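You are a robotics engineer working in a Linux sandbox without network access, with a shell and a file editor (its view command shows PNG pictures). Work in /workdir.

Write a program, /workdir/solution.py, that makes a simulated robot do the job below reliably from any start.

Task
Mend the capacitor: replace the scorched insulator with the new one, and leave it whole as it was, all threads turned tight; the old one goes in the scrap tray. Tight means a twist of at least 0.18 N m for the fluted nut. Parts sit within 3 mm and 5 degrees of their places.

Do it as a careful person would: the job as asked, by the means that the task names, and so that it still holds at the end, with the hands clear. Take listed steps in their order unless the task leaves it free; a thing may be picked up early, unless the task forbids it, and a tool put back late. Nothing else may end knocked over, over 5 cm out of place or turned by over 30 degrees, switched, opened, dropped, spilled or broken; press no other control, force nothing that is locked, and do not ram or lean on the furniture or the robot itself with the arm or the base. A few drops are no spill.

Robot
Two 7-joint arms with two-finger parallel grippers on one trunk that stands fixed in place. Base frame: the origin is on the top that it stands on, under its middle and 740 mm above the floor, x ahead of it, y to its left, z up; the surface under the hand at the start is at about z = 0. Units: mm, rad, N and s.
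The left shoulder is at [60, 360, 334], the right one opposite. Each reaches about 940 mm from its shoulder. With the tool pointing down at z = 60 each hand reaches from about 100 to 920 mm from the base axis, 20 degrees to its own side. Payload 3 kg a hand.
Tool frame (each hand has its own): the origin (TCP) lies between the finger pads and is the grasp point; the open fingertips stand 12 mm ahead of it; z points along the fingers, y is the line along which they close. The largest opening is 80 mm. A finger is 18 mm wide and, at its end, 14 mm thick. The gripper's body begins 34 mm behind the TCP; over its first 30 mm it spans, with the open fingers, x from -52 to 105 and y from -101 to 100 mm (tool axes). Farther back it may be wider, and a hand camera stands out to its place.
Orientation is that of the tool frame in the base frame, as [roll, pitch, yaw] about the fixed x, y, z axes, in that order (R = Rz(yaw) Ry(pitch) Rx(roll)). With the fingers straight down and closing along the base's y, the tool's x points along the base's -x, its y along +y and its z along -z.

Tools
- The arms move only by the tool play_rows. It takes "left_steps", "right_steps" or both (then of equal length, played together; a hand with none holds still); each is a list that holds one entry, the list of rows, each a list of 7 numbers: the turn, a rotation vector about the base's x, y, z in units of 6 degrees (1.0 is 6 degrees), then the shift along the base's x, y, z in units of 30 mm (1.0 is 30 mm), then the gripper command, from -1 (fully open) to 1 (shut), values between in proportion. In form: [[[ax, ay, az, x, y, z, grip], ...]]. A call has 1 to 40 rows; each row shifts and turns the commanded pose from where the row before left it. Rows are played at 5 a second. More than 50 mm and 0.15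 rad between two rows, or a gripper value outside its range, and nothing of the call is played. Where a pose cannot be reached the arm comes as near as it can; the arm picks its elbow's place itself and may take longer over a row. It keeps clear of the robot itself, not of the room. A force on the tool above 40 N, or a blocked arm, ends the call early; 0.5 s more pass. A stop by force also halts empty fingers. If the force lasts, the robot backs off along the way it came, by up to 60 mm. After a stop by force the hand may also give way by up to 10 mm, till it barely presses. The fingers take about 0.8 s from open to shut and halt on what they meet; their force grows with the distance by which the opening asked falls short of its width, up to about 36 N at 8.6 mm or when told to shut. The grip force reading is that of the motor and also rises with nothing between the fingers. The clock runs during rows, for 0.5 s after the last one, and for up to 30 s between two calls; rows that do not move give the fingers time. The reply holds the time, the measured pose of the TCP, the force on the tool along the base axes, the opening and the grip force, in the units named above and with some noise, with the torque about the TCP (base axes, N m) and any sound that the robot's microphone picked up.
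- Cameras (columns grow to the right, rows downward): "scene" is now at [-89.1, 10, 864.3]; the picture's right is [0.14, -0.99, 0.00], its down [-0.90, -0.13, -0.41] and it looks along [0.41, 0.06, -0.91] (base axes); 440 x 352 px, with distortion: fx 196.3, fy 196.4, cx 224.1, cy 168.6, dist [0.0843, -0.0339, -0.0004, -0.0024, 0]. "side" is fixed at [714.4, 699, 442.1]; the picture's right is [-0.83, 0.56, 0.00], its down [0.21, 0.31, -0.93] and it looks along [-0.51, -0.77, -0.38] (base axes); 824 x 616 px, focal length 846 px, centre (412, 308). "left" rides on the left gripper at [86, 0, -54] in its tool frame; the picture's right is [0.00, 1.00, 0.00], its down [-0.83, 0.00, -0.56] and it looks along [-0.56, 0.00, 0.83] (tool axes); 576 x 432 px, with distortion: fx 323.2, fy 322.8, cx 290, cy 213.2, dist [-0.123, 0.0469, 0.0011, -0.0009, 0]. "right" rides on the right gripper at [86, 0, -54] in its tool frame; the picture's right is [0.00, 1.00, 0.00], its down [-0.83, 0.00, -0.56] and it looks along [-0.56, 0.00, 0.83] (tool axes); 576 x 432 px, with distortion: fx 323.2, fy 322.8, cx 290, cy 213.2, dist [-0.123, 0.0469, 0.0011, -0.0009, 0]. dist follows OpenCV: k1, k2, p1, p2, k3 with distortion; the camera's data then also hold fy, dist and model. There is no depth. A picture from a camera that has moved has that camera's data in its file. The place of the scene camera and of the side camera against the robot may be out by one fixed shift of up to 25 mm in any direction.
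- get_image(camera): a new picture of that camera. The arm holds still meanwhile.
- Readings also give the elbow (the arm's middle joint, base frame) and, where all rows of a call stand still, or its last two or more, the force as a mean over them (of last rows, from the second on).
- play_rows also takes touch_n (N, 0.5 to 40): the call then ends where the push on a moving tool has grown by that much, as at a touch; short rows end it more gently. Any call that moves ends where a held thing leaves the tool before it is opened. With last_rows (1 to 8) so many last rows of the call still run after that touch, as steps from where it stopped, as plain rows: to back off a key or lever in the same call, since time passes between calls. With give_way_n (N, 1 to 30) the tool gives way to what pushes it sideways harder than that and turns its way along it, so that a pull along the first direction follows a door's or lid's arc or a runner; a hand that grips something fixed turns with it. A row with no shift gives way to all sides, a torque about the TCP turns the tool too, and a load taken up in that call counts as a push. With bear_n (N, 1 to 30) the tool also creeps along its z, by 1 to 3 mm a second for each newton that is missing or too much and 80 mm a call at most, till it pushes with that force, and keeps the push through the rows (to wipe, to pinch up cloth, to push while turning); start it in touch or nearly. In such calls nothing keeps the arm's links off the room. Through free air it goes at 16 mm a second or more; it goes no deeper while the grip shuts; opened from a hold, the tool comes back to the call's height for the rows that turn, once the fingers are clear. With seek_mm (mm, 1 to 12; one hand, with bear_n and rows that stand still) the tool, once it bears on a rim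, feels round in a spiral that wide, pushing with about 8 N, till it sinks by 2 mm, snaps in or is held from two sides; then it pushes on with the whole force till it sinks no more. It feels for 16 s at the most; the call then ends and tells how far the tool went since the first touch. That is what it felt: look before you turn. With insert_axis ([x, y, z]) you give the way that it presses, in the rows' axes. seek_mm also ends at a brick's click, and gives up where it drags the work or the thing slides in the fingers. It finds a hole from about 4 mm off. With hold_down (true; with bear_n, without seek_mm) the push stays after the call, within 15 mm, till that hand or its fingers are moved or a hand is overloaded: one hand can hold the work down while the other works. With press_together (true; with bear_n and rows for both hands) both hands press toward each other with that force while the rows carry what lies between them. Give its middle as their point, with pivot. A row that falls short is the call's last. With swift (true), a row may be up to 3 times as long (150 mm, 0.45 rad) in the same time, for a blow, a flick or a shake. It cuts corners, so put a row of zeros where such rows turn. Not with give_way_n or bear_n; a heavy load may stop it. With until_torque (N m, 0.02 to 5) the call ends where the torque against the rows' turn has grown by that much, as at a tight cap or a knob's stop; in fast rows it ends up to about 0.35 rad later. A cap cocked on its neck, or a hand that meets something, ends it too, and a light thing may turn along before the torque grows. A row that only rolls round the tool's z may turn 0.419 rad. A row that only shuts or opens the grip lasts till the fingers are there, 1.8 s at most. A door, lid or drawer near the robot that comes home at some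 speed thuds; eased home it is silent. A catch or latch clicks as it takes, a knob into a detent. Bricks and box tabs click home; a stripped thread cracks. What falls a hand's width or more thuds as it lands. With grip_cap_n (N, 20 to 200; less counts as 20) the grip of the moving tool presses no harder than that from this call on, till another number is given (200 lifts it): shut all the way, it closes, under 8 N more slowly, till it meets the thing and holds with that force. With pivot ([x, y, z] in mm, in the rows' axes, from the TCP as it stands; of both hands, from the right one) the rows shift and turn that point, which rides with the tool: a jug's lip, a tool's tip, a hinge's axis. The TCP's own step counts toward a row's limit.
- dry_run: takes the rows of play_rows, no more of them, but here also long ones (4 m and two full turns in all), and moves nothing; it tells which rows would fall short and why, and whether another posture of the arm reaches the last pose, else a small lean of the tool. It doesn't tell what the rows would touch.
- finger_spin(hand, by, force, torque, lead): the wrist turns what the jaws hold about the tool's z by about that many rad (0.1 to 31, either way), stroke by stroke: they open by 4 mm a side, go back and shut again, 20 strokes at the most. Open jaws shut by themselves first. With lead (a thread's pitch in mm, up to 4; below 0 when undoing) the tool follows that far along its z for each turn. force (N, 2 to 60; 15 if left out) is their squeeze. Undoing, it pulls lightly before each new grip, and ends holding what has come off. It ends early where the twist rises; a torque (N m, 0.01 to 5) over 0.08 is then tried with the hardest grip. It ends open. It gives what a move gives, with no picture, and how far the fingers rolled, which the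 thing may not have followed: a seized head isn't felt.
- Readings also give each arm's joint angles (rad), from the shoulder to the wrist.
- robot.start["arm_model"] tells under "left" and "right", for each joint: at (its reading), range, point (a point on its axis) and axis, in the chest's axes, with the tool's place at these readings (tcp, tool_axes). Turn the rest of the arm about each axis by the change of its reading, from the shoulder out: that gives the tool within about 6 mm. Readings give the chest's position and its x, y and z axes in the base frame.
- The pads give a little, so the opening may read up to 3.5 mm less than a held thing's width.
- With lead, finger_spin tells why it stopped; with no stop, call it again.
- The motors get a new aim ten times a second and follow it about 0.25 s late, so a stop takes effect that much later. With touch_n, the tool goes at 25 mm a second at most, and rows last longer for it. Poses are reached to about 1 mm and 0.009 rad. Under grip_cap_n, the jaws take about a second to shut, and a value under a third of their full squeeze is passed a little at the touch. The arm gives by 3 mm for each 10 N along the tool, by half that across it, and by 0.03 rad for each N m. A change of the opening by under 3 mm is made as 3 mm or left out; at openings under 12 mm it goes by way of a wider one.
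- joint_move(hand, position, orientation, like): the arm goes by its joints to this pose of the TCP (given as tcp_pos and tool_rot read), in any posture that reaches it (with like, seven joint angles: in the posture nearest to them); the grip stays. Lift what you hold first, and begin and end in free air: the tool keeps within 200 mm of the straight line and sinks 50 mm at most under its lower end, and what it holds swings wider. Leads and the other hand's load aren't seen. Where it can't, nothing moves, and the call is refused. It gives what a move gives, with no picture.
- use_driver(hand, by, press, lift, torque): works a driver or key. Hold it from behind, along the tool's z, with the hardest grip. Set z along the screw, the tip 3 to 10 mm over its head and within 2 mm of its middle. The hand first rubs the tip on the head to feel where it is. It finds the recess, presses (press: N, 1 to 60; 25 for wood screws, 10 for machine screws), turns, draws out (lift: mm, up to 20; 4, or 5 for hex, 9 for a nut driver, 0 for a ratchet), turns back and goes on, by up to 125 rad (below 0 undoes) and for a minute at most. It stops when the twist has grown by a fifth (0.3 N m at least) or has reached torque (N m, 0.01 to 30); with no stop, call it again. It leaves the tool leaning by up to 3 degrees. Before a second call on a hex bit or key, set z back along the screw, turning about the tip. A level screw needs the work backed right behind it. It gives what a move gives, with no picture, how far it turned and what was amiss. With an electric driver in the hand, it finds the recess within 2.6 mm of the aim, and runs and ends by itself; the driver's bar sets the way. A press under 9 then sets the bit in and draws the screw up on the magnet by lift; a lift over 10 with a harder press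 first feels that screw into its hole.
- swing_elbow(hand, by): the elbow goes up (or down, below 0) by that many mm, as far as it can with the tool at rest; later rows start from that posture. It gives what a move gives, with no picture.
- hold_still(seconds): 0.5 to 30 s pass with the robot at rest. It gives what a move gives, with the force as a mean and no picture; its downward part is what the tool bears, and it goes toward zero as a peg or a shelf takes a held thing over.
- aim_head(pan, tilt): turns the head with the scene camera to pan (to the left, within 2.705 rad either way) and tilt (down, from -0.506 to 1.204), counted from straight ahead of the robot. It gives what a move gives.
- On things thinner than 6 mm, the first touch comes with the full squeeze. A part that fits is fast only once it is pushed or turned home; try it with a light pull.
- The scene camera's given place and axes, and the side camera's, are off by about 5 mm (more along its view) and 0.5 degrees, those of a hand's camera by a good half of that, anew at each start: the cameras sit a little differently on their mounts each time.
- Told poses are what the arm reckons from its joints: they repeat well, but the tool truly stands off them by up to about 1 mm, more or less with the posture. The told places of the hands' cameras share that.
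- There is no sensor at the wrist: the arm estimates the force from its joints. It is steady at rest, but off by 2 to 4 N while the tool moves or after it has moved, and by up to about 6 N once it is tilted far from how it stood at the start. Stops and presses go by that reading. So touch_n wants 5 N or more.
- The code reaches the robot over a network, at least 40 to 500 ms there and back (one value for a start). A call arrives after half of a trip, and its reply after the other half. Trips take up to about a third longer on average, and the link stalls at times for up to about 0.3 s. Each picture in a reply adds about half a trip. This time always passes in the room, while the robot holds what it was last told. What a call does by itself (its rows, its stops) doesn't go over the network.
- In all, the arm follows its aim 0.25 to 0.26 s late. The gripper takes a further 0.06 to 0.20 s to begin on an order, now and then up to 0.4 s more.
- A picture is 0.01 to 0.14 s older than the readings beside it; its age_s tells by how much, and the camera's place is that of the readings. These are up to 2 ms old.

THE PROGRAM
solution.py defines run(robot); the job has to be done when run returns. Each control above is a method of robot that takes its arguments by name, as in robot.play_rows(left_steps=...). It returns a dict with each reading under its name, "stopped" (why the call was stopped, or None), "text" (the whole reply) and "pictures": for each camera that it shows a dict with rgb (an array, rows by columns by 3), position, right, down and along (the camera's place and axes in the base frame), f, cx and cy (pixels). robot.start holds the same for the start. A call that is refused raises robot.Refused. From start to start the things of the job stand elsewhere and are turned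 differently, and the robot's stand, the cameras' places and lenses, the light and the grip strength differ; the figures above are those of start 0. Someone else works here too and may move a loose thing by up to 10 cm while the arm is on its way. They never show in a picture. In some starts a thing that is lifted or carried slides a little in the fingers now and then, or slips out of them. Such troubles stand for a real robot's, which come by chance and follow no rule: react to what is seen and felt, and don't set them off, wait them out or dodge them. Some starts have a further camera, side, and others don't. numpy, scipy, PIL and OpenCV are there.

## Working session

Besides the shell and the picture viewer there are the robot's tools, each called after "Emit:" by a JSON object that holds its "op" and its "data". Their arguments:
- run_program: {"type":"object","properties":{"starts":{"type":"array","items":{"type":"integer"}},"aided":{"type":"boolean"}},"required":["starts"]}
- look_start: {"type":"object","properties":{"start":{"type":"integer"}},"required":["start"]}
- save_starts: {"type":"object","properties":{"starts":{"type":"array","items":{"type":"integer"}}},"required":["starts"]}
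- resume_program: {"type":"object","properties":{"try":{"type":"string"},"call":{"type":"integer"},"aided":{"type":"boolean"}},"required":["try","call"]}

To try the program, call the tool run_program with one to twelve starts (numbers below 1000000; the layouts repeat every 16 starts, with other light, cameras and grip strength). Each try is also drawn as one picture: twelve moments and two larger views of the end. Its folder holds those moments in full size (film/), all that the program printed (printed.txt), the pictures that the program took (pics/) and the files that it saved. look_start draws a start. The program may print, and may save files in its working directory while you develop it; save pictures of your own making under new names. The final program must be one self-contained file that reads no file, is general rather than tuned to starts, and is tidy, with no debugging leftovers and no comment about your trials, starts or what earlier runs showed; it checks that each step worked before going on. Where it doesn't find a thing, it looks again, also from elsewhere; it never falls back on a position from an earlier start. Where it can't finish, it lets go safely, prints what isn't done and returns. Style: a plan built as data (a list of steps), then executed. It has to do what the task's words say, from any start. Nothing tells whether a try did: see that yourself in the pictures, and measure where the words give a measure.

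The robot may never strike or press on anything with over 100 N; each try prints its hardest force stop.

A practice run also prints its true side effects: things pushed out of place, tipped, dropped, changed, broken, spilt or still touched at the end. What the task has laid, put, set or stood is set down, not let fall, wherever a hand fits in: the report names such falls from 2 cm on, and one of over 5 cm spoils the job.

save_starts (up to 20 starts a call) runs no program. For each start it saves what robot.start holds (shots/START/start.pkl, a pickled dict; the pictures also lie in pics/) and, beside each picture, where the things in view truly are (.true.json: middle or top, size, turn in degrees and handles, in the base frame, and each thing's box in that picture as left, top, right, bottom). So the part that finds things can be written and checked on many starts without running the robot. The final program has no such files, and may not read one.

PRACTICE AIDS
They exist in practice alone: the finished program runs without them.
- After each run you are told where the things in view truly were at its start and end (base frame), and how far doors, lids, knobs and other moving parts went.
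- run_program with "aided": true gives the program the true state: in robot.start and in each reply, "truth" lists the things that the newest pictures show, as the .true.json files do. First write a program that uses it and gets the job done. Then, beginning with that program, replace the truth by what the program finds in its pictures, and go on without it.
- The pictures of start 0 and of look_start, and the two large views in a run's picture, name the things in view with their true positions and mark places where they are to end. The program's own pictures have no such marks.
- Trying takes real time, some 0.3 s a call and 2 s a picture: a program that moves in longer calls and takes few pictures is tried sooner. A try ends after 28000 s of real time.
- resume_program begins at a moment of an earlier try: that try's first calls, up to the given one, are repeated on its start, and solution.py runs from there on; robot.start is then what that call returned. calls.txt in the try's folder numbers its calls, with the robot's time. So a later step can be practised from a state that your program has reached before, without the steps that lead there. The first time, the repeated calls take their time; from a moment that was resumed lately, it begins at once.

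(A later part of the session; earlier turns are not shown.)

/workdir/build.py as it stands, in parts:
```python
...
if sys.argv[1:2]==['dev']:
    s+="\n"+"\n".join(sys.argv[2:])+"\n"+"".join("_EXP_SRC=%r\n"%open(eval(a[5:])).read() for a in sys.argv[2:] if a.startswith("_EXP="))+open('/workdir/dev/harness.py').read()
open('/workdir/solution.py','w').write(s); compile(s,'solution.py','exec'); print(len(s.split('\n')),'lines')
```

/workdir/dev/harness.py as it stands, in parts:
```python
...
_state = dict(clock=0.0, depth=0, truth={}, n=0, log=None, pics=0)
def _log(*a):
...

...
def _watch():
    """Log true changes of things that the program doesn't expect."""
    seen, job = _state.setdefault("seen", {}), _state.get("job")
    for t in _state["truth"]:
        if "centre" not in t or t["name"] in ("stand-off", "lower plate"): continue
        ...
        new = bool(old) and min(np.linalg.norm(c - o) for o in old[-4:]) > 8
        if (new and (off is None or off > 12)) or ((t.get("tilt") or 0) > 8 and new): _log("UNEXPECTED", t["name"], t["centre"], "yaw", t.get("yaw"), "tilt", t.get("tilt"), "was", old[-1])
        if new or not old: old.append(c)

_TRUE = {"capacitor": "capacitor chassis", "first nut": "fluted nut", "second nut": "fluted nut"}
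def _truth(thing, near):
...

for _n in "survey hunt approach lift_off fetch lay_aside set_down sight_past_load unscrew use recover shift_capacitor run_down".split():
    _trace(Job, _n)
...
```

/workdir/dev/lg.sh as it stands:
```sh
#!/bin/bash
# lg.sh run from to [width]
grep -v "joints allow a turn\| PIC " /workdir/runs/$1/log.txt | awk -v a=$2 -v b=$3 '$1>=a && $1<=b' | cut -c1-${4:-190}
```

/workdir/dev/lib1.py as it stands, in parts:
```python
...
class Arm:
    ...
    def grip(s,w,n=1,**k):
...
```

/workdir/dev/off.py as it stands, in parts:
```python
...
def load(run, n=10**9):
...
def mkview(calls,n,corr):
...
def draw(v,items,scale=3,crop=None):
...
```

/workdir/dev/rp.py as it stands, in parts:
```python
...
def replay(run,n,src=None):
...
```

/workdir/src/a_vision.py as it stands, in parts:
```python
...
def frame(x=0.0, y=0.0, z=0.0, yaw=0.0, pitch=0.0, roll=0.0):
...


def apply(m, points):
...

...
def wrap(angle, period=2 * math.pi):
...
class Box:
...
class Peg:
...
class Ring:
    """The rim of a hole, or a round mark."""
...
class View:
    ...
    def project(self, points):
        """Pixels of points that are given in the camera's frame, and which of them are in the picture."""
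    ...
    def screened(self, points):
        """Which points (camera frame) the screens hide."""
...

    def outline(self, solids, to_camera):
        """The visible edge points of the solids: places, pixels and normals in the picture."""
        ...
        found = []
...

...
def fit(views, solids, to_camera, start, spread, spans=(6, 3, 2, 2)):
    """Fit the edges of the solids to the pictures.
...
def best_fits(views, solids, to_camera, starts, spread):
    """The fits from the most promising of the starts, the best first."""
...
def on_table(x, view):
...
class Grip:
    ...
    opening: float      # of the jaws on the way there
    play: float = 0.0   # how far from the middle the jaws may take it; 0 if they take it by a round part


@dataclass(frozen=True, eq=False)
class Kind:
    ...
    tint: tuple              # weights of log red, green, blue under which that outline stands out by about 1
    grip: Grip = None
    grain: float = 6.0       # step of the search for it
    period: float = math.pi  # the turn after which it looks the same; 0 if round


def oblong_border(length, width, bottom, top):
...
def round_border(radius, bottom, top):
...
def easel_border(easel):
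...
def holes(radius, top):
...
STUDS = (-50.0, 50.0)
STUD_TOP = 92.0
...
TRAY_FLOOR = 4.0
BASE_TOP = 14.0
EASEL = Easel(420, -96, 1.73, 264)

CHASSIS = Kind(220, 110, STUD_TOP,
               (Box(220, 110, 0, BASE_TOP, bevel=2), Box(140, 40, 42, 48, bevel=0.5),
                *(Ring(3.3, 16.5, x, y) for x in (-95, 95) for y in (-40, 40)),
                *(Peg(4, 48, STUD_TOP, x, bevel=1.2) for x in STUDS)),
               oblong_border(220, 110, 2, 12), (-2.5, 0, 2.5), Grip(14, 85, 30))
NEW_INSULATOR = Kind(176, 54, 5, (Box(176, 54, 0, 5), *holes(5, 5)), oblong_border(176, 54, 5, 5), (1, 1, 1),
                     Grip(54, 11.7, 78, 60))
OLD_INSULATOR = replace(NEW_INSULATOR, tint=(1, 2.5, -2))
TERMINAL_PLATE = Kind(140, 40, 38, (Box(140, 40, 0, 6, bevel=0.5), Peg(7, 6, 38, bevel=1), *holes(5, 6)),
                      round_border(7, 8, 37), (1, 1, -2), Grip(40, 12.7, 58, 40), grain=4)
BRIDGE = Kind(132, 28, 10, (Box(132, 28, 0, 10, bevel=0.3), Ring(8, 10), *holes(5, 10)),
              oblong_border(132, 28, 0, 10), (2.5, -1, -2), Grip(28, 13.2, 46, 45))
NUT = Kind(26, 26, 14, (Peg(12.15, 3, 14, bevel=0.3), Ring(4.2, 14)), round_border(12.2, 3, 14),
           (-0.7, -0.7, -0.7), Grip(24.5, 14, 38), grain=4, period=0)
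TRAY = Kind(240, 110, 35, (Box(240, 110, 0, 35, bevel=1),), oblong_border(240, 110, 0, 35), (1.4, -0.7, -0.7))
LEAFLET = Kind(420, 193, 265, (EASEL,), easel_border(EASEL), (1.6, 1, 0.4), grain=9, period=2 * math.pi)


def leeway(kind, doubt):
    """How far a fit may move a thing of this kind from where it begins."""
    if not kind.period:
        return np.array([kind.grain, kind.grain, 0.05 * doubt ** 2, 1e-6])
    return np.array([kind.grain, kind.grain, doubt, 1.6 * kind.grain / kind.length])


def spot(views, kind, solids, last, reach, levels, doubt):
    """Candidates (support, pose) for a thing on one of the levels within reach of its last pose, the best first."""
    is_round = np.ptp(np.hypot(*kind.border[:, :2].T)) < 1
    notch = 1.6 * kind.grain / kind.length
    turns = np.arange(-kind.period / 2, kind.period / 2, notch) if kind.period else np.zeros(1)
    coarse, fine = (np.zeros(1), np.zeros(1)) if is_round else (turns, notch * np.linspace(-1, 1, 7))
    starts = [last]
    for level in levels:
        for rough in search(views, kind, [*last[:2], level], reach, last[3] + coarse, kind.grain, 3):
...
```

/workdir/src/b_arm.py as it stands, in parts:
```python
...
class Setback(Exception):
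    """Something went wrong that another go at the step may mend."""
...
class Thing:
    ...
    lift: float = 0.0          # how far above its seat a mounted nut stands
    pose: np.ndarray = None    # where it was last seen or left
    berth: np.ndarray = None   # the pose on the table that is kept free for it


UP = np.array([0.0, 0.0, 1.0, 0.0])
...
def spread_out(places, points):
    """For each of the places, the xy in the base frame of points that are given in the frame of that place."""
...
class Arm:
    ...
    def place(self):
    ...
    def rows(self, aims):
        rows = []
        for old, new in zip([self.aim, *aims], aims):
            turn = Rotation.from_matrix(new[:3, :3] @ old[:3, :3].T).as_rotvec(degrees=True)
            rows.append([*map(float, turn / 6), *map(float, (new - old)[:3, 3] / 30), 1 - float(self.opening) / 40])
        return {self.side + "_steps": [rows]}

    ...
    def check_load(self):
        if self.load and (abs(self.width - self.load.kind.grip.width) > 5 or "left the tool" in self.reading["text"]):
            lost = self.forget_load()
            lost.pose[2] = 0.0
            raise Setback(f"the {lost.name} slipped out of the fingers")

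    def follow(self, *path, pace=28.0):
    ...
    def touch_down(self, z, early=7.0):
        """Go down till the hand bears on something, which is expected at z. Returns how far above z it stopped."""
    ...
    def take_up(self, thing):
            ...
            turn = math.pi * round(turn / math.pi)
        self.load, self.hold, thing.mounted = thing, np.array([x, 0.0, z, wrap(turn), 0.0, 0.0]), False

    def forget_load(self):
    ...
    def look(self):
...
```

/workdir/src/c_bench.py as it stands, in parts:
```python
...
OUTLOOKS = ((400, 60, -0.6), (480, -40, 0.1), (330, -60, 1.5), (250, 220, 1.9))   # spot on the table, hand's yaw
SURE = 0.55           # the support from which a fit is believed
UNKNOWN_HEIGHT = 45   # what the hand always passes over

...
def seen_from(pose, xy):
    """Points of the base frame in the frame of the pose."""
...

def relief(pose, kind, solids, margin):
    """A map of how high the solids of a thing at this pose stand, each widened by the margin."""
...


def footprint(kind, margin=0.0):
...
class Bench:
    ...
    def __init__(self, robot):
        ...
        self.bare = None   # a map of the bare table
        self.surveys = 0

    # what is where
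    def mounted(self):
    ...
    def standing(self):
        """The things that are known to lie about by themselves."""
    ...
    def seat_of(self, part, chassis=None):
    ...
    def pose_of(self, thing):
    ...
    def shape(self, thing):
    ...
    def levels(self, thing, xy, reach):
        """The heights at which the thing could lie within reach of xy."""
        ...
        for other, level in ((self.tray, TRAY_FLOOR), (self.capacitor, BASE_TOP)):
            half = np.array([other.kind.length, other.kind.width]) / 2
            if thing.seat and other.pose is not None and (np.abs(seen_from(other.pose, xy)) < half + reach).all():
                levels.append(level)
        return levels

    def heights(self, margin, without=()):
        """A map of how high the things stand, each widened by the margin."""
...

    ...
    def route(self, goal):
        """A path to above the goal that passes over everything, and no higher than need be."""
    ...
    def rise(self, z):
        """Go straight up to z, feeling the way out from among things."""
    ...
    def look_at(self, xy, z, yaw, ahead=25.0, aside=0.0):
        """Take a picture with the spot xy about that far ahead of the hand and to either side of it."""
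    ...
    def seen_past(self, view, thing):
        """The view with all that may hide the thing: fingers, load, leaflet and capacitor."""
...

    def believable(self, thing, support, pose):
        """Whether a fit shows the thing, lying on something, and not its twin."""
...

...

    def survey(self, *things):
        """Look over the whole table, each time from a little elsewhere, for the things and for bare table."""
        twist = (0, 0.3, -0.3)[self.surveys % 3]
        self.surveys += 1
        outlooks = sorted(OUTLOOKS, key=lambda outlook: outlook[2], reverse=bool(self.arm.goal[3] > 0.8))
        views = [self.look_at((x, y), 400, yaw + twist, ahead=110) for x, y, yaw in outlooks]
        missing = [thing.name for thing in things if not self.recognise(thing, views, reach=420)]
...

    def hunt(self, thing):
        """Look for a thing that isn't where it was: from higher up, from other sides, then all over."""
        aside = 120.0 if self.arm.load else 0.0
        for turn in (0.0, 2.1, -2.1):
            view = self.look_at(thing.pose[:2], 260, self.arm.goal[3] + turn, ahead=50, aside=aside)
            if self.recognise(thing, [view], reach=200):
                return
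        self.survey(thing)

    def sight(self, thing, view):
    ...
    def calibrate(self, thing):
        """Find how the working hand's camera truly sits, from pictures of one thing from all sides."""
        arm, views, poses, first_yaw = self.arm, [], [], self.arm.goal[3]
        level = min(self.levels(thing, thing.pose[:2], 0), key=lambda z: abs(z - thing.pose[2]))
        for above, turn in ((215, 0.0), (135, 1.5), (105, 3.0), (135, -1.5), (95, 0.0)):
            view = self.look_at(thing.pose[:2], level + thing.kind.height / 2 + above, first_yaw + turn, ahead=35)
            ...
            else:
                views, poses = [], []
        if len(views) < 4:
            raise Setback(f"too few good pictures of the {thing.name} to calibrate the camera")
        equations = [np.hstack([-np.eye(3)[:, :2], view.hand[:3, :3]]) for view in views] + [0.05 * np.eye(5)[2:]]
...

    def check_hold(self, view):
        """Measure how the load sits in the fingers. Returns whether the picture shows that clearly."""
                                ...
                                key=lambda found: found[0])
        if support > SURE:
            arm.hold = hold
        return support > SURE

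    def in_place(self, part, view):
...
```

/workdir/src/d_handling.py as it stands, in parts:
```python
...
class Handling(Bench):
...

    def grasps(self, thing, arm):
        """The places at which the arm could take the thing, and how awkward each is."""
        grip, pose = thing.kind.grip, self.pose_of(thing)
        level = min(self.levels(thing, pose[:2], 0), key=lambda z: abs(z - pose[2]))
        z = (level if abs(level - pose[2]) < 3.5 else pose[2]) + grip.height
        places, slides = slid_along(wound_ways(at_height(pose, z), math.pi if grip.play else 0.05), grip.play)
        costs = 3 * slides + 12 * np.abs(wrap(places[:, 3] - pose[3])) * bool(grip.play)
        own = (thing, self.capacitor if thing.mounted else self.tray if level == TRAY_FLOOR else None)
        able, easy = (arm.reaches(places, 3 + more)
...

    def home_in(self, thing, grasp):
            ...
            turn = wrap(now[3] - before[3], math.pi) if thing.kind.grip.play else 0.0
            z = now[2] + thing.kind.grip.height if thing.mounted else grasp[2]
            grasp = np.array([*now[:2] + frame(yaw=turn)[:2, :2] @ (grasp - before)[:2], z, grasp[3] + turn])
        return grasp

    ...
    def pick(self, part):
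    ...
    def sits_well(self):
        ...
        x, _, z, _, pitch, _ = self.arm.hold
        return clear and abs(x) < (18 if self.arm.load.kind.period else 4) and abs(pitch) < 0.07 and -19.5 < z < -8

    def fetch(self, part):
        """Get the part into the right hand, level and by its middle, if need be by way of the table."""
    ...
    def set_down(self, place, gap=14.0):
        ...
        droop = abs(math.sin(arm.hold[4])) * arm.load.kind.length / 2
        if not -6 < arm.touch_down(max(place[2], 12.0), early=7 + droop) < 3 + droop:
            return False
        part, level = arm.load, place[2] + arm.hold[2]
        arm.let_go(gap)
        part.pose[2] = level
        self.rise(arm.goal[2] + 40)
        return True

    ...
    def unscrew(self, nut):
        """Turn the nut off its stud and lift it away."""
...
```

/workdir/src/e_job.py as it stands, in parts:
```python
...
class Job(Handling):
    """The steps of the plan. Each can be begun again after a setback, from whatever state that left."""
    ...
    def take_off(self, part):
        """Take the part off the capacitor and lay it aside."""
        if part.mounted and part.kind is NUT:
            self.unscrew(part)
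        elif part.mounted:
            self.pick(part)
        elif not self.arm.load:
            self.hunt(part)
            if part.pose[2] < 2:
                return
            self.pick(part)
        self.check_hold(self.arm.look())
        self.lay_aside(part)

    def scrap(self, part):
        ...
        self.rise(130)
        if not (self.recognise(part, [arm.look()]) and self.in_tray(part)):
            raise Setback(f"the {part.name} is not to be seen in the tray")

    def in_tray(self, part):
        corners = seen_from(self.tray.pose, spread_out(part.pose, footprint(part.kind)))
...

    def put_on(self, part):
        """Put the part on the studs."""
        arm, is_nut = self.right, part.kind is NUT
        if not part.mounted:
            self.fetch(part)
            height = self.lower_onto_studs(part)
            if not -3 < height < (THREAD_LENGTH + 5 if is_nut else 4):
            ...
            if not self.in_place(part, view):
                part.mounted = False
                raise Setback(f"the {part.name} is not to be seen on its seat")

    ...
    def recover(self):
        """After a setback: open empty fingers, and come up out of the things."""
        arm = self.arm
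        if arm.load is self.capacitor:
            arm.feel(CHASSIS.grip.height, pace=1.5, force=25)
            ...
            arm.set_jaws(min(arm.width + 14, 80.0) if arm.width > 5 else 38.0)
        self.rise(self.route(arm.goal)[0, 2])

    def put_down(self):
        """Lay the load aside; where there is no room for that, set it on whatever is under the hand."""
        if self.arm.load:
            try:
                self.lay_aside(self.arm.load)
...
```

```bash
cd /workdir; ls runs/*/calls.pkl | wc -l; cat > dev/colours.py <<'E'
exec(open('/workdir/dev/off.py').read())
np.set_printoptions(suppress=True,linewidth=200,precision=2)
K={'capacitor chassis':CHASSIS,'new insulator':NEW_INSULATOR,'scorched insulator':OLD_INSULATOR,'terminal plate':TERMINAL_PLATE,'clamp bridge':BRIDGE,'fluted nut':NUT,'scrap tray':TRAY,'leaflet':LEAFLET}
def colour(v,kind,pose,inset=5):
    b=kind.border; pts=np.column_stack([b[:,:2]-inset*b[:,2:4],b[:,5]])
    p=apply(on_table(pose,v),pts); px,ok=v.project(p); ok&=~v.screened(p)
    if ok.mean()<0.6: return None
    i=np.rint(px[ok]).astype(int); return np.median(v.log[i[:,1],i[:,0]],0)
import os
for run in sorted(os.listdir('runs')):
    if not os.path.exists('runs/%s/calls.pkl'%run) or run[:3] not in('010','014','015','018'): continue
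    c=load(run); out={}
    pics=[n for n,x in enumerate(c) if n and x[0]=='get_image' and isinstance(x[2],dict) and x[2].get('truth')]
    tab=[]
    for n in pics[::max(1,len(pics)//30)]:
        v=mkview(c,n,[0]*6)
        for t in v.truth:
            k=K.get(t['name'])
            if k is None or 'centre' not in t: continue
            z=t['foot_top_z'][0]
            if z>30 and k is not TERMINAL_PLATE: continue
            pose=np.array([*t['centre'][:2],z,np.radians(t['yaw'])])
            if k is LEAFLET: continue
            sol=k.solids if k is not TERMINAL_PLATE or z<30 else k.solids[1:2]
            s,p=best_fits([v],sol,on_table,[pose+[a,b,0,0] for a in(-4,0,4) for b in(-4,0,4)],[5,5,2,0.01])[0]
            if s<0.4: continue
            col=colour(v,k,p,4)
            if col is not None: out.setdefault(t['name'],[]).append([col.mean(),col[0]-col[1],col[2]-col[1]])
    print(run)
    for name,a in sorted(out.items()):
        a=np.array(a); print('   %-20s n%3d med %s min %s max %s'%(name,len(a),np.median(a,0),a.min(0),a.max(0)))
E
time python3 dev/colours.py
```

```text
11
015_start0
   capacitor chassis    n 16 med [ 4.49 -0.36  0.28] min [ 4.22 -0.43  0.1 ] max [ 4.93 -0.16  0.3 ]
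   clamp bridge         n  1 med [ 4.14  0.22 -0.12] min [ 4.14  0.22 -0.12] max [ 4.14  0.22 -0.12]
   fluted nut           n 27 med [ 3.95 -0.05  0.04] min [ 3.65 -0.07  0.02] max [ 4.62 -0.04  0.05]
   new insulator        n  3 med [ 5.23 -0.05  0.01] min [ 5.2  -0.05  0.01] max [ 5.26 -0.05  0.01]
   scrap tray           n  1 med [4.01 1.15 0.1 ] min [4.01 1.15 0.1 ] max [4.01 1.15 0.1 ]
   terminal plate       n 26 med [ 4.21  0.2  -0.64] min [ 3.47 -0.1  -0.97] max [5.03 0.25 0.06]
015_start15
   capacitor chassis    n 24 med [ 4.45 -0.31  0.28] min [ 4.14 -0.45  0.03] max [ 4.71 -0.07  0.34]
   new insulator        n  8 med [ 5.19 -0.07  0.03] min [ 4.89 -0.07  0.03] max [ 5.38 -0.07  0.03]
   scrap tray           n  4 med [4.01 1.03 0.12] min [3.98 1.   0.11] max [4.08 1.15 0.13]
   terminal plate       n 26 med [ 4.04  0.18 -0.9 ] min [ 3.56  0.1  -0.99] max [ 4.6   0.2  -0.32]
015_start5
   capacitor chassis    n 20 med [ 4.46 -0.28  0.23] min [ 4.3  -0.41  0.02] max [ 4.87 -0.11  0.31]
   new insulator        n 13 med [ 5.12 -0.02 -0.  ] min [ 4.99 -0.03 -0.01] max [ 5.43 -0.02 -0.  ]
   scrap tray           n  4 med [4.07 1.07 0.08] min [4.05 1.07 0.07] max [4.17 1.09 0.09]
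   terminal plate       n 20 med [ 4.36  0.22 -0.96] min [ 3.54  0.04 -1.02] max [ 5.03  0.29 -0.25]
018_start15
   capacitor chassis    n 31 med [ 4.45 -0.37  0.28] min [ 4.15 -0.46  0.08] max [ 4.61 -0.23  0.36]
   new insulator        n  9 med [ 5.09 -0.07  0.03] min [ 5.01 -0.07  0.03] max [ 5.38 -0.07  0.03]
   scrap tray           n  3 med [3.98 1.06 0.12] min [3.94 1.04 0.11] max [4.11 1.16 0.13]
   terminal plate       n 32 med [ 4.24  0.17 -0.8 ] min [ 3.78  0.13 -0.89] max [ 4.59  0.19 -0.68]
018_start3
   capacitor chassis    n 17 med [ 4.74 -0.31  0.25] min [ 4.44 -0.43  0.07] max [ 4.9  -0.2   0.36]
   fluted nut           n 17 med [ 4.23 -0.08  0.06] min [ 3.95 -0.09  0.04] max [ 4.75 -0.05  0.06]
   new insulator        n 12 med [ 5.39 -0.05  0.02] min [ 5.19 -0.06  0.02] max [ 5.48 -0.05  0.02]
   scrap tray           n 11 med [4.07 1.1  0.1 ] min [3.91 0.97 0.09] max [4.19 1.24 0.12]
   terminal plate       n 19 med [ 4.77  0.16 -0.48] min [ 3.69 -0.13 -0.95] max [5.27 0.23 0.07]
018_start4
   capacitor chassis    n 21 med [ 4.74 -0.29  0.23] min [ 4.41 -0.45  0.05] max [ 5.08 -0.06  0.33]
   clamp bridge         n  1 med [ 4.09  0.23 -0.1 ] min [ 4.09  0.23 -0.1 ] max [ 4.09  0.23 -0.1 ]
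   fluted nut           n  8 med [ 4.12 -0.06  0.03] min [ 3.69 -0.07 -0.  ] max [ 4.71 -0.04  0.05]
   new insulator        n  3 med [ 5.33 -0.06  0.01] min [ 5.2  -0.06  0.01] max [ 5.36 -0.06  0.02]
   scorched insulator   n  1 med [ 4.98  0.05 -0.18] min [ 4.98  0.05 -0.18] max [ 4.98  0.05 -0.18]
   scrap tray           n  1 med [3.92 1.11 0.07] min [3.92 1.11 0.07] max [3.92 1.11 0.07]
   terminal plate       n 17 med [ 4.76  0.17 -0.87] min [ 4.09  0.   -0.96] max [5.43 0.21 0.  ]
018_start7
018_start8
   capacitor chassis    n  3 med [ 4.74 -0.28  0.25] min [ 4.71 -0.31  0.24] max [ 4.79 -0.26  0.25]
   new insulator        n  2 med [ 5.38 -0.05  0.05] min [ 5.37 -0.05  0.05] max [ 5.38 -0.05  0.05]
   scrap tray           n  2 med [3.87 1.07 0.13] min [3.77 1.04 0.11] max [3.98 1.09 0.15]
   terminal plate       n  4 med [ 4.99  0.15 -0.86] min [ 4.41  0.04 -0.87] max [ 5.06  0.21 -0.25]
018_start9
   capacitor chassis    n 21 med [ 4.51 -0.26  0.24] min [ 4.1  -0.37  0.06] max [ 4.83 -0.06  0.31]
   clamp bridge         n  3 med [ 4.45  0.25 -0.13] min [ 4.33  0.04 -0.14] max [4.49 0.25 0.  ]
   fluted nut           n  9 med [ 4.03 -0.03  0.04] min [ 3.6  -0.05  0.03] max [ 4.6  -0.01  0.06]
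   new insulator        n  5 med [ 5.28 -0.03  0.01] min [ 5.13 -0.04  0.01] max [ 5.39 -0.03  0.01]
   scorched insulator   n  1 med [ 4.88  0.08 -0.19] min [ 4.88  0.08 -0.19] max [ 4.88  0.08 -0.19]
   scrap tray           n  1 med [3.93 1.17 0.08] min [3.93 1.17 0.08] max [3.93 1.17 0.08]
   terminal plate       n 21 med [ 4.32  0.22 -0.86] min [ 3.65  0.16 -0.98] max [ 4.79  0.24 -0.27]
real	1m4.811s
user	1m4.333s
sys	0m0.363s
```

```bash
cd /workdir; cat > /tmp/a.py <<'E'
exec(open('/workdir/dev/rp.py').read())
job,g=replay('018_start3',600)
mount=job.right.mount
exec(open('/workdir/dev/off.py').read())
c=load('018_start3',600)
ims=[]
for n in (573,576):
    v=mkview(c,n,[0]*6); v.mount=mount
    s,p=fit([v],TRAY.solids,on_table,[366,-123,0,np.radians(-87)],[3,3,0.1,0.02]); print(s,p)
    ims.append(draw(v,[(TRAY.solids,on_table(p,v),(0,255,0))],scale=2)[:,200:1000])
cv2.imwrite('/tmp/o.png',np.hstack(ims))
E
python3 /tmp/a.py
```

```text
survey leaflet, capacitor, scrap tray, new insulator: not found: scrap tray
take off clamp bridge: the clamp bridge slipped out of the fingers
take off clamp bridge: not found: clamp bridge
calls 600 clock 811 real 33
0.7546309719217753 [ 364.08627826 -123.30521853   -0.09334513   -1.52035783]
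0.6732501192192619 [ 364.7149139  -122.86981307   -0.00302458   -1.52402235]
```

View /tmp/o.png

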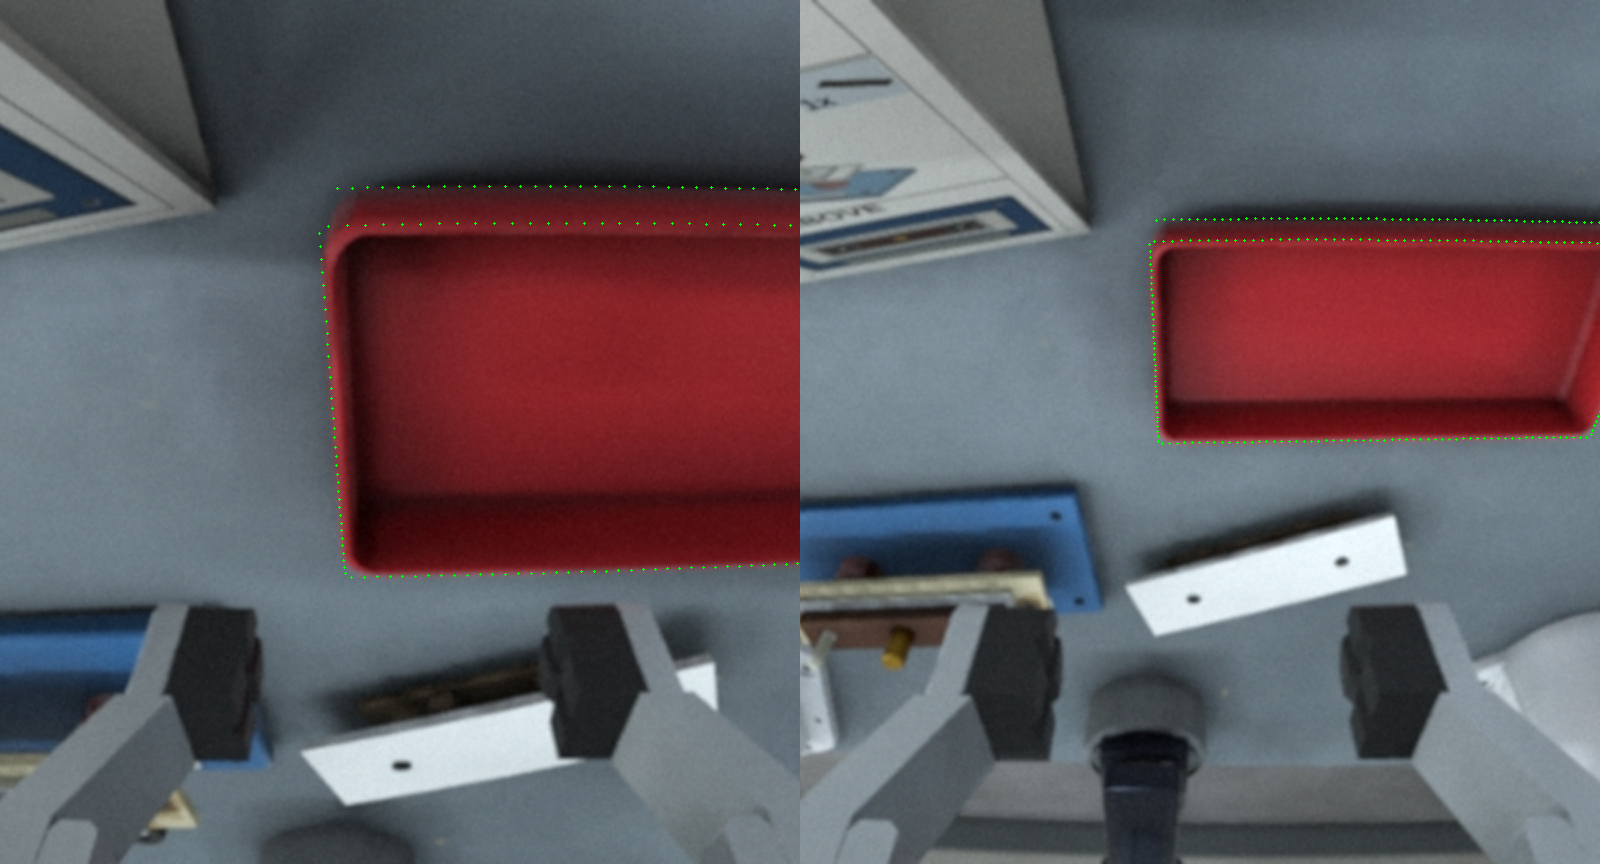

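```bash
cd /workdir; python3 - <<'E'
import json,glob
seen={}
for f in glob.glob('/workdir/shots/*/pics/*.true.json'):
    for t in json.load(open(f))['things']: seen.setdefault(t['name'],set()).add(tuple(t.get('size',[])))
print(seen)
E
bash dev/lg.sh 018_start4 268 300 200; bash dev/lg.sh 018_start4 330 345 200
```

```text
{'capacitor chassis': {(220.0, 110.0, 92.0)}, 'stand-off': {(29.0, 29.0, 28.0)}, 'new insulator': {(176.0, 54.0, 5.0)}, 'terminal plate': {(140.0, 40.0, 38.0)}, 'clamp bridge': {(132.0, 28.0, 10.0)}, 'fluted nut': {(26.0, 26.0, 14.0)}, 'scorched insulator': {(176.0, 54.0, 5.0)}, 'scrap': {(234.0, 104.0)}, 'leaflet': {(420.0, 193.0, 265.0)}, 'scrap tray': {(240.0, 110.0, 35.0)}, 'spares carton': {(300.0, 220.0, 170.0)}, 'plate rest': {(130.0, 36.0, 22.0)}, 'lower plate': {(140.0, 40.0, 6.0)}, 'insulator rest': {(130.0, 36.0, 22.0)}}
 268  443.9 recognise(scorched insulator,(view)) -> True 0.96[428.9 -144.2 3.6 1.692] TRUE d=[-0.1  1.8] dz=-1 dyaw=-1 tilt=0
 268  443.9 ===== put on new insulator real 750 cpu 27
 268  443.9 fetch(new insulator)
 268  443.9  use(right)
 268  443.9  approach(new insulator)
 271  450.7   travel([242.6 -62.0 128.7 4.398]) -> None at [242.3 -61.8 127.5 4.398] q [1.08, -0.14, -0.06, 2.89, -0.02, 0.39, -3.36]
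 272  450.7   recognise(new insulator,(view)) -> True 0.98[243.6 -63.7 21.7 -1.885] TRUE d=[0.6 0.3] dz=-1 dyaw=-1 tilt=0
 274  455.2   feel(73.70) -> False at [243.1 -64.2 72.1 4.398] F [0.1, -0.4, 0.3]
 275  455.2   recognise(new insulator,(view)) -> True 0.97[243.3 -64.2 21.8 -1.885] TRUE d=[ 0.3 -0.2] dz=-1 dyaw=-1 tilt=0
 277  457.1   settle([243.3 -64.2 73.7 4.398]) -> None e [0.1 -0.2 -0.2 -0.002] trim [0.3 0.1 1.1 0.000]
 278  459.1   feel(39.70) -> False at [243.6 -64.2 39.4 4.398] F [-0.1, -0.5, -0.2]
 279  460.6   feel(33.70,pace=2) -> False at [243.5 -64.2 33.3 4.398] F [-0.7, 0.5, -0.2]
 280  462.3  lift_off(new insulator)
 280  462.3   take_up(new insulator) -> None hold [0.1 0.0 -11.6 0.000 0.000 0.000] w 53.2 f 40.7
 281  464.3   feel(58.70,pace=4,force=12) -> False at [243.3 -64.4 58.9 4.398] F [0.6, -0.5, -3.8]
 282  464.3  check_hold(view) -> True 0.87[0.2 0.4 -11.6 -0.002 -0.003 0.001] hold [0.2 0.4 -11.6 -0.002 -0.003 0.001] TRUE d=[0.6 0.3] dz=-0 dyaw=-1 tilt=0
 282  464.3 lower_onto_studs(new insulator)
 282  464.3  sight_past_load(capacitor)
 285  471.0   travel([180.9 125.7 150.0 1.872]) -> None at [180.4 126.1 148.9 1.870] q [1.34, 0.17, -0.01, 2.4, 0.0, 0.58, -0.54]
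 286  471.0   recognise(capacitor,(view)) -> True 0.88[275.1 179.5 0.2 1.869] TRUE d=[ 0.1 -0.5] dz=0 dyaw=-1 tilt=0
 288  473.5  travel([275.5 179.4 118.8 1.871]) -> None at [275.0 179.7 117.5 1.870] q [1.27, 0.42, -0.08, 2.11, 0.05, 0.62, -0.71]
 289  473.5  check_hold(view) -> True 0.98[0.2 0.4 -11.6 -0.002 -0.002 0.000] hold [0.2 0.4 -11.6 -0.002 -0.002 0.000] TRUE d=[-0.5  0.8] dz=0 dyaw=-1 tilt=0
 291  475.6  settle([275.6 179.4 110.8 1.871]) -> None e [-0.1 0.6 -0.2 -0.001] trim [0.7 0.1 1.3 0.001]
 292  478.0  feel(95.82,pace=1.50,force=6.50) -> True at [275.5 180.6 102.8 1.870] F [0.5, -0.4, -2.3]
 293  485.4  seek() -> None at [274.8 181.3 59.9 1.855]
 294  486.9  feel(50.82,pace=1.50,force=7) -> True at [274.4 181.4 59.6 1.855] F [1.1, -0.2, -0.7]
 294  486.9  touch_down(59.82) -> -0.22 
 294  486.9  -> -0.22 
 296  489.0 feel(61.17,force=12) -> False at [274.8 181.4 61.4 1.856] F [1.2, 0.1, -1.5]
 298  491.0 recognise(capacitor,(view)) -> True 0.82[274.4 180.4 0.5 1.866] TRUE d=[-0.6  0.4] dz=1 dyaw=-1 tilt=0
 298  491.0 in_place(new insulator,view) -> True 0.89[274.3 181.4 48.5 1.856] seat [274.4 180.4 48.5 1.866]TRUE d=[-0.6 -0.6] dz=0 dyaw=-0 tilt=0
 298  491.0 ===== put on terminal plate real 813 cpu 28
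 298  491.0 fetch(terminal plate)
 298  491.0  use(right)
 298  491.0  approach(terminal plate)
 330  534.2   travel([139.7 4.7 108.2 2.354]) -> None at [139.3 4.4 118.6 2.357] q [1.24, -0.04, 0.12, 2.82, 0.01, 0.37, -1.0]
 331  534.2   recognise(clamp bridge,(view)) -> True 0.96[139.8 4.9 0.0 2.351] TRUE d=[-1.2  0.9] dz=0 dyaw=-0 tilt=0
 333  539.1   feel(53.20) -> False at [140.3 4.7 52.7 2.357] F [0.6, -0.3, 0.7]
 334  539.1   UNEXPECTED clamp bridge [124.0, 98.0, 5.0] yaw -44.0 tilt 0 was [141.   4.   5.]
 334  539.1   recognise(clamp bridge,(view)) -> True 0.96[124.8 99.1 0.2 2.356] 0.54[129.1 86.2 12.7 2.317] TRUE d=[0.8 1.1] dz=0 dyaw=-1 tilt=0
 338  544.0   travel([124.8 99.1 108.2 2.356]) -> None at [124.9 98.8 107.5 2.357] q [1.32, 0.19, 0.1, 2.52, -0.05, 0.43, -0.89]
 339  544.0   recognise(clamp bridge,(view)) -> True 0.96[123.4 98.9 -0.1 2.359] TRUE d=[-0.6  0.9] dz=-0 dyaw=-1 tilt=0
 341  548.5   feel(53.20) -> False at [123.2 98.9 52.0 2.357] F [-1.0, -0.2, 0.6]
 342  548.5   recognise(clamp bridge,(view)) -> True 0.87[123.4 98.8 0.0 2.358] TRUE d=[-0.6  0.8] dz=0 dyaw=-1 tilt=0
 344  550.3   settle([123.4 98.8 53.2 2.358]) -> None e [-0.1 0.1 0.0 -0.001] trim [0.2 -0.2 0.7 0.001]
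 345  552.4   feel(19.20) -> False at [123.3 98.8 19.4 2.357] F [1.0, -0.5, 0.9]
```

```bash
cd /workdir; mkdir -p dev/v3; cp src/*.py dev/v3/; cat > /tmp/ed.py <<'E'
def sub(f,a,b,n=1):
    p='/workdir/'+f if '/' in f else '/workdir/src/'+f; s=open(p).read()
    assert s.count(a)==n,(f,a,s.count(a)); open(p,'w').write(s.replace(a,b))
def between(f,a,b,new):
    p='/workdir/'+f if '/' in f else '/workdir/src/'+f; s=open(p).read()
    assert s.count(a)==1,(f,a,s.count(a)); i=s.index(a); j=s.index(b,i+1) if b else len(s)
    open(p,'w').write(s[:i]+new+s[j:])
E
cp /tmp/ed.py dev/ed.py; cat > /tmp/e1.py <<'E'
exec(open('/workdir/dev/ed.py').read())
A,B,C,D,J='a_vision.py','b_arm.py','c_bench.py','d_handling.py','e_job.py'
sub(A,'''    def outline(self, solids, to_camera):''','''    def colours(self, points):
        """The log colours at those of the points (camera frame) that are to be seen."""
        pixels, seen = self.project(points)
        column, row = np.rint(pixels[seen & ~self.screened(points)]).astype(int).T
        return self.log[row, column]

    def outline(self, solids, to_camera):''')
sub(A,'''    play: float = 0.0   # how far from the middle the jaws may take it; 0 if they take it by a round part
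''','''    play: float = 0.0   # how far from the middle the jaws may take it; 0 if they take it by a round part
    spare: float = 0.0  # how much deeper they go where it overhangs what it lies on
''')
sub(A,'''    grip: Grip = None
''','''    hue: tuple               # log of red and of blue over green, just inside that outline
    grip: Grip = None
    sure: float = 0.55       # the support from which a fit is believed
''')
between(A,'CHASSIS = Kind(','def leeway(','''CHASSIS = Kind(220, 110, STUD_TOP,
               (Box(220, 110, 0, BASE_TOP, bevel=2), Box(140, 40, 42, 48, bevel=0.5),
                *(Ring(3.3, 16.5, x, y) for x in (-95, 95) for y in (-40, 40)),
                *(Peg(4, 48, STUD_TOP, x, bevel=1.2) for x in STUDS)),
               oblong_border(220, 110, 2, 12), (-2.5, 0, 2.5), (-0.36, 0.28), Grip(14, 85, 30))
NEW_INSULATOR = Kind(176, 54, 5, (Box(176, 54, 0, 5), *holes(5, 5)), oblong_border(176, 54, 5, 5),
                     (1, 1, 1), (-0.04, 0.01), Grip(54, 11.7, 78, 60, spare=5))
OLD_INSULATOR = replace(NEW_INSULATOR, tint=(1, 2.5, -2), hue=(0.06, -0.19))
TERMINAL_PLATE = Kind(140, 40, 38, (Box(140, 40, 0, 6, bevel=0.5), Peg(7, 6, 38, bevel=1), *holes(5, 6)),
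                      round_border(7, 8, 37), (1, 1, -2), (0.2, -0.75), Grip(40, 12.7, 58, 40), grain=4)
BRIDGE = Kind(132, 28, 10, (Box(132, 28, 0, 10, bevel=0.3), Ring(8, 10), *holes(5, 10)),
              oblong_border(132, 28, 0, 10), (2.5, -1, -2), (0.24, -0.12), Grip(28, 13.2, 46, 45))
NUT = Kind(26, 26, 14, (Peg(12.15, 3, 14, bevel=0.3), Ring(4.2, 14)), round_border(12.2, 3, 14),
           (-0.7, -0.7, -0.7), (-0.05, 0.04), Grip(24.5, 14, 38), grain=4, period=0)
TRAY = Kind(240, 110, 35, (Box(240, 110, 0, 35, bevel=1),), oblong_border(240, 110, 0, 35),
            (1.4, -0.7, -0.7), (1.0, 0.1), sure=0.38)
LEAFLET = Kind(420, 193, 265, (EASEL,), easel_border(EASEL), (1.6, 1, 0.4), (-0.02, -0.03), grain=9, period=2 * math.pi)


def has_hue(views, kind, pose):
    """Whether enough is to be seen of a thing at this pose, and of its kind's hue, however washed out by glare."""
    rim = np.column_stack([kind.border[:, :2] - 4 * kind.border[:, 2:4], kind.border[:, 5]])
    colours = [view.colours(apply(on_table(pose, view), rim)) for view in views]
    if max(map(len, colours)) < 0.4 * len(rim):
        return False
    red, green, blue = np.median(np.vstack(colours), 0)
    return np.linalg.norm([red - green, blue - green] - np.outer(np.linspace(0.4, 1.3, 10), kind.hue), axis=1).min() < 0.11


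''')
sub(A,'''    starts = [last]
''','''    starts = [last + [x, y, 0, 0] for x in (0, -kind.grain, kind.grain) for y in (0, -kind.grain, kind.grain)]
''')
sub(B,'''    pose: np.ndarray = None    # where it was last seen or left
''','''    pose: np.ndarray = None    # where it was last seen or left
    lost: bool = False         # whether it fell from there and has not been seen since
    fell: bool = False         # whether it lies as it fell
''')
sub(B,'''            rows.append([*map(float, turn / 6), *map(float, (new - old)[:3, 3] / 30), 1 - float(self.opening) / 40])
''','''            rows.append([*map(float, turn / 6), *map(float, (new - old)[:3, 3] / 30), grip])
''')
sub(B,'''        rows = []
        for old''','''        rows, grip = [], float(np.clip(1 - self.opening / 40, -1, 1))
        for old''')
sub(B,'''            lost = self.forget_load()
            lost.pose[2] = 0.0
            raise Setback(f"the {lost.name} slipped out of the fingers")
''','''            thing = self.forget_load()
            thing.pose[2], thing.lost, thing.fell = 0.0, True, True
            raise Setback(f"the {thing.name} slipped out of the fingers")
''')
sub(B,'''        self.load, self.hold, thing.mounted = thing, np.array([x, 0.0, z, wrap(turn), 0.0, 0.0]), False
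''','''        self.load, self.hold = thing, np.array([x, 0.0, z, wrap(turn), 0.0, 0.0])
        thing.mounted = thing.fell = False
''')
sub(C,'''SURE = 0.55           # the support from which a fit is believed
''','')
sub(C,'''        self.surveys = 0
''','''        self.twist = 0.0   # turns the hand a little for each new go, so that it sees things from elsewhere
''')
between(C,'    def believable(','    def survey(','''    def believable(self, thing, pose):
        """Whether the thing would lie on something at this pose, and not where its twin is."""
        twins = [self.pose_of(other) for other in self.standing() + self.mounted()
                 if other is not thing and other.kind.solids == thing.kind.solids and self.capacitor.pose is not None]
        return (np.abs(np.subtract(self.levels(thing, pose[:2], 0), pose[2])).min() < 1.5 + 2 * self.arm.doubt
                and all(np.linalg.norm((pose - twin)[:2]) > 15 for twin in twins))

    def recognise(self, thing, views, reach=130.0):
        """Look for the thing in the views, round about where it was last. Returns whether it was found."""
        last, kind, doubt, solids = thing.pose, thing.kind, self.arm.doubt, self.shape(thing)
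        views = [self.seen_past(view, thing) for view in views]
        known = last is not None and not thing.lost
        if known:
            support, pose = fit(views, solids, on_table, last, leeway(kind, doubt))
            if support > kind.sure + 0.1 and self.believable(thing, pose):
                thing.pose = pose
                return True
        middle = last if last is not None and reach < 300 else np.array([350, 50, 0, -math.pi / 2])
        enough = kind.sure * (0.6 if doubt > 2 and len(views) > 1 else 1.0)
        for support, pose in spot(views, kind, solids, middle, reach, self.levels(thing, middle[:2], reach), doubt):
            as_known = known and np.linalg.norm((pose - last)[:2]) < 15
            if support > enough and self.believable(thing, pose) and (as_known or has_hue(views, kind, pose)):
                thing.pose, thing.lost = pose, False
                return True
        return False

''')
sub(C,'''        twist = (0, 0.3, -0.3)[self.surveys % 3]
        self.surveys += 1
''','')
sub(C,'yaw + twist, ahead=110','yaw + self.twist, ahead=110')
sub(C,'''self.look_at(thing.pose[:2], 260, self.arm.goal[3] + turn, ahead=50, aside=aside)
            if self.recognise(thing, [view], reach=200):
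                return
        self.survey(thing)
''','''self.look_at(thing.pose[:2], 260, yaw + turn, ahead=50, aside=aside)
            if self.recognise(thing, [view], reach=200):
                return
        self.survey(thing)

    def track_down(self, part):
        """Find a part that has fallen: back on the studs, or anywhere else."""
        yaw = self.arm.goal[3] + self.twist
        views = [self.look_at(part.pose[:2], 220, yaw + turn, ahead=45) for turn in (0.0, 2.1, -2.1)]
        if np.linalg.norm((part.pose - self.capacitor.pose)[:2]) < 150 and self.recognise(self.capacitor, views):
            seat, past = self.seat_of(part), [self.seen_past(view, part) for view in views]
            starts = [seat + lift * UP for lift in ((0, 4, 8, 12) if part.kind is NUT else (0,))]
            support, pose = best_fits(past, part.kind.solids, on_table, starts, [1, 1, 2, 0.01])[0]
            if support > part.kind.sure and np.linalg.norm((pose - seat)[:2]) < 3 and has_hue(past, part.kind, pose):
                part.mounted, part.lost, part.lift = True, False, max(pose[2] - seat[2], 0.0) * (part.kind is NUT)
                return
        if not self.recognise(part, views, reach=170):
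            self.survey(part)
''')
sub(C,'''        aside = 120.0 if self.arm.load else 0.0
''','''        aside, yaw = 120.0 if self.arm.load else 0.0, self.arm.goal[3] + self.twist
''')
sub(C,'''self.arm, [], [], self.arm.goal[3]
''','''self.arm, [], [], self.arm.goal[3] + self.twist
''')
sub(C,'''            else:
                views, poses = [], []
''','''            elif poses and np.linalg.norm((thing.pose - poses[-1])[:2]) > 25:
                views, poses = [], []
''')
sub(C,'''        if support > SURE:
            arm.hold = hold
        return support > SURE
''','''        if support > kind.sure:
            arm.hold = hold
        return support > kind.sure
''')
sub(C,'''    def heights(self, margin, without=()):''','''    def level_of(self, thing):
        """The height of the thing's underside: that of what it lies on, if that is known."""
        pose = self.pose_of(thing)
        level = min(self.levels(thing, pose[:2], 0), key=lambda z: abs(z - pose[2]))
        return level if abs(level - pose[2]) < 1.5 + 2 * self.arm.doubt else pose[2]

    def heights(self, margin, without=()):''')
sub(C,'''        level = min(self.levels(thing, thing.pose[:2], 0), key=lambda z: abs(z - thing.pose[2]))
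''','''        level = self.level_of(thing)
''')
sub(D,'''    def grasps(self, thing, arm):''','''    def grip_level(self, thing):
        level = self.level_of(thing)
        return level + thing.kind.grip.height - thing.kind.grip.spare * (level > BASE_TOP and not thing.fell)

    def grasps(self, thing, arm):''')
sub(D,'''        grip, pose = thing.kind.grip, self.pose_of(thing)
        level = min(self.levels(thing, pose[:2], 0), key=lambda z: abs(z - pose[2]))
        z = (level if abs(level - pose[2]) < 3.5 else pose[2]) + grip.height
''','''        grip, pose, z = thing.kind.grip, self.pose_of(thing), self.grip_level(thing)
''')
sub(D,"self.tray if level == TRAY_FLOOR else None","self.tray if self.level_of(thing) == TRAY_FLOOR else None")
sub(D,'''            z = now[2] + thing.kind.grip.height if thing.mounted else grasp[2]
            grasp = np.array([*now[:2] + frame(yaw=turn)[:2, :2] @ (grasp - before)[:2], z, grasp[3] + turn])
''','''            xy = now[:2] + frame(yaw=turn)[:2, :2] @ (grasp - before)[:2]
            grasp = np.array([*xy, self.grip_level(thing), grasp[3] + turn])
''')
sub(D,"and -19.5 < z < -8","and -19.5 < z < -3")
sub(D,'''        if not -6 < arm.touch_down(max(place[2], 12.0), early=7 + droop) < 3 + droop:
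            return False
        part, level = arm.load, place[2] + arm.hold[2]
''','''        part, level = arm.load, place[2] + arm.hold[2]
        if not -6 < arm.touch_down(max(place[2], level + 12), early=7 + droop) < 3 + droop:
            return False
''')
sub(J,'''        if part.mounted and part.kind is NUT:
            self.unscrew(part)
        elif part.mounted:
            self.pick(part)
        elif not self.arm.load:
            self.hunt(part)
            if part.pose[2] < 2:
                return
            self.pick(part)
        self.check_hold(self.arm.look())
''','''        if part.mounted and part.kind is NUT and not part.fell:
            self.unscrew(part)
        elif not self.arm.load:
            self.pick(part)
        self.check_hold(self.arm.look())
''')
sub(J,'''        if not part.mounted:
            self.fetch(part)
            height''','''        if not part.mounted or part.fell:
            self.fetch(part)
            height''')
sub(J,'''                part.mounted = False
''','''                part.mounted, part.lost, part.fell = False, True, True
''')
sub(J,'''        """After a setback: open empty fingers, and come up out of the things."""
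        arm = self.arm
''','''        """After a setback: open empty fingers, come up out of the things, and find what has fallen."""
        arm = self.arm
        self.twist = wrap(self.twist + 0.31, 0.8)
''')
sub(J,'''        self.rise(self.route(arm.goal)[0, 2])

''','''        self.rise(self.route(arm.goal)[0, 2])
        for thing in self.things.values():
            if thing.lost:
                (self.hunt if thing is self.capacitor else self.track_down)(thing)

''')
sub('dev/harness.py','"survey hunt approach','"survey hunt track_down approach')
sub('dev/harness.py','''        if new or not old: old.append(c)''','''        if new or not old: old.append(c)
    lost = [q for q in job.things.values() if q.lost]
    for q in lost: _log("LOST TRUTH", q.name, [(t["centre"], t.get("yaw"), t.get("tilt")) for t in _state["truth"] if t["name"] == _TRUE.get(q.name, q.name)])''')
sub('dev/harness.py','''if (new and (off is None or off > 12)) or''','''if (new and off is not None and off > 12) or''')
E
python3 /tmp/e1.py && python3 build.py dev && cat > /tmp/a.py <<'E'
exec(open('/workdir/dev/off.py').read())
np.set_printoptions(suppress=True,linewidth=200,precision=2)
for run in ('018_start3','018_start4','018_start8','018_start9','018_start15','015_start5','015_start0'):
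    c=load(run,18)
    class R: start=dict(c[0],pictures={k:dict(p) for k,p in c[0]['pictures'].items()})
    j=Job(R); views=[mkview(c,n,[0]*6) for n,x in enumerate(c) if n and x[0]=='get_image'][:4]
    out=[]
    for t in ('leaflet','capacitor','scrap tray','new insulator'):
        t=j.things[t]; out.append((j.recognise(t,views,420),t.pose))
        if t.name=='leaflet':
            k=t.kind; rim=np.column_stack([k.border[:, :2] - 4 * k.border[:, 2:4], k.border[:, 5]])
            if t.pose is not None: m=np.median(np.vstack([v.colours(apply(on_table(t.pose,v),rim)) for v in views]),0); print(m[0]-m[1],m[2]-m[1],end=' ')
    print(run,out)
E
python3 /tmp/a.py
```

```text
1808 lines
-0.04566288 0.0051817894 018_start3 [(True, array([461.33, 255.24,  -1.04,  -1.38])), (True, array([177.02, 145.05,  -3.27,  -1.44])), (True, array([ 364.74, -123.26,   -5.37,   -1.52])), (True, array([505.51,  77.74,  -8.25,  -2.96]))]
-0.032280922 -0.0131917 018_start4 [(True, array([544.71, 245.68,   2.06,  -1.38])), (True, array([271.86, 180.23,   0.04,  -1.26])), (True, array([ 430.6 , -143.6 ,   -3.28,   -1.42])), (True, array([589.07,  68.1 ,  -7.09,  -2.96]))]
-0.03344345 0.028161526 018_start8 [(True, array([532.29, 145.7 ,   2.15,  -1.59])), (True, array([285.76,  85.27,   0.95,  -1.18])), (True, array([ 397.74, -232.29,    0.69,   -1.91])), (True, array([ 111.7 , -138.48,   19.3 ,   -1.95]))]
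-0.016469002 -0.010276794 018_start9 [(True, array([550.44, 227.15,  -2.7 ,  -1.6 ])), (True, array([147.41, 126.48,  -5.56,  -1.31])), (True, array([ 395.82, -152.36,   -6.95,   -1.84])), (True, array([ 249.26, -116.62,   14.88,   -1.61]))]
-0.05913353 0.008281231 018_start15 [(True, array([513.98, 267.56,  -1.08,  -1.53])), (True, array([122.26, 197.87,   0.34,  -2.75])), (True, array([ 322.59, -107.65,   -5.83,   -1.78])), (False, None)]
-0.009041786 -0.02793312 015_start5 [(True, array([446.32, 255.15,   0.12,  -1.53])), (True, array([189.39, 123.78,  -3.56,  -1.54])), (True, array([ 476.5 , -113.59,   -5.01,   -1.61])), (True, array([248.78, -94.61,  19.1 ,  -1.78]))]
-0.037217617 -0.014736652 015_start0 [(True, array([566.1 ,  96.83,  -0.21,  -1.49])), (True, array([305.15, 155.94,  -0.85,  -1.07])), (True, array([ 361.3 , -116.12,   -2.94,   -1.59])), (True, array([587.51, -82.23,  -0.42,  -3.05]))]
```

```bash
cd /workdir; cat > /tmp/e1.py <<'E'
exec(open('/workdir/dev/ed.py').read())
A,B,C,D,J='a_vision.py','b_arm.py','c_bench.py','d_handling.py','e_job.py'
sub(C,'''        """Whether the thing would lie on something at this pose, and not where its twin is."""
''','''        """Whether the thing would lie on something at this pose, and not where the leaflet or its twin is."""
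        if thing is not self.leaflet and self.leaflet.pose is not None and covers(self.leaflet, pose[:2], 8):
            return False
''')
sub(C,'''            half = np.array([other.kind.length, other.kind.width]) / 2
            if thing.seat and other.pose is not None and (np.abs(seen_from(other.pose, xy)) < half + reach).all():
''','''            if thing.seat and other.pose is not None and covers(other, xy, reach):
''')
sub(C,'''def relief(''','''def covers(thing, xy, margin=0.0):
    """Whether all these points lie within the thing's footprint, widened by the margin."""
    return (np.abs(seen_from(thing.pose, xy)) < np.array([thing.kind.length, thing.kind.width]) / 2 + margin).all()


def relief(''')
between(J,'    def in_tray(','    def put_on(','')
sub(J,"self.in_tray(part)","covers(self.tray, spread_out(part.pose, footprint(part.kind)))")
E
python3 /tmp/e1.py && python3 build.py dev
```

```text
1810 lines
```

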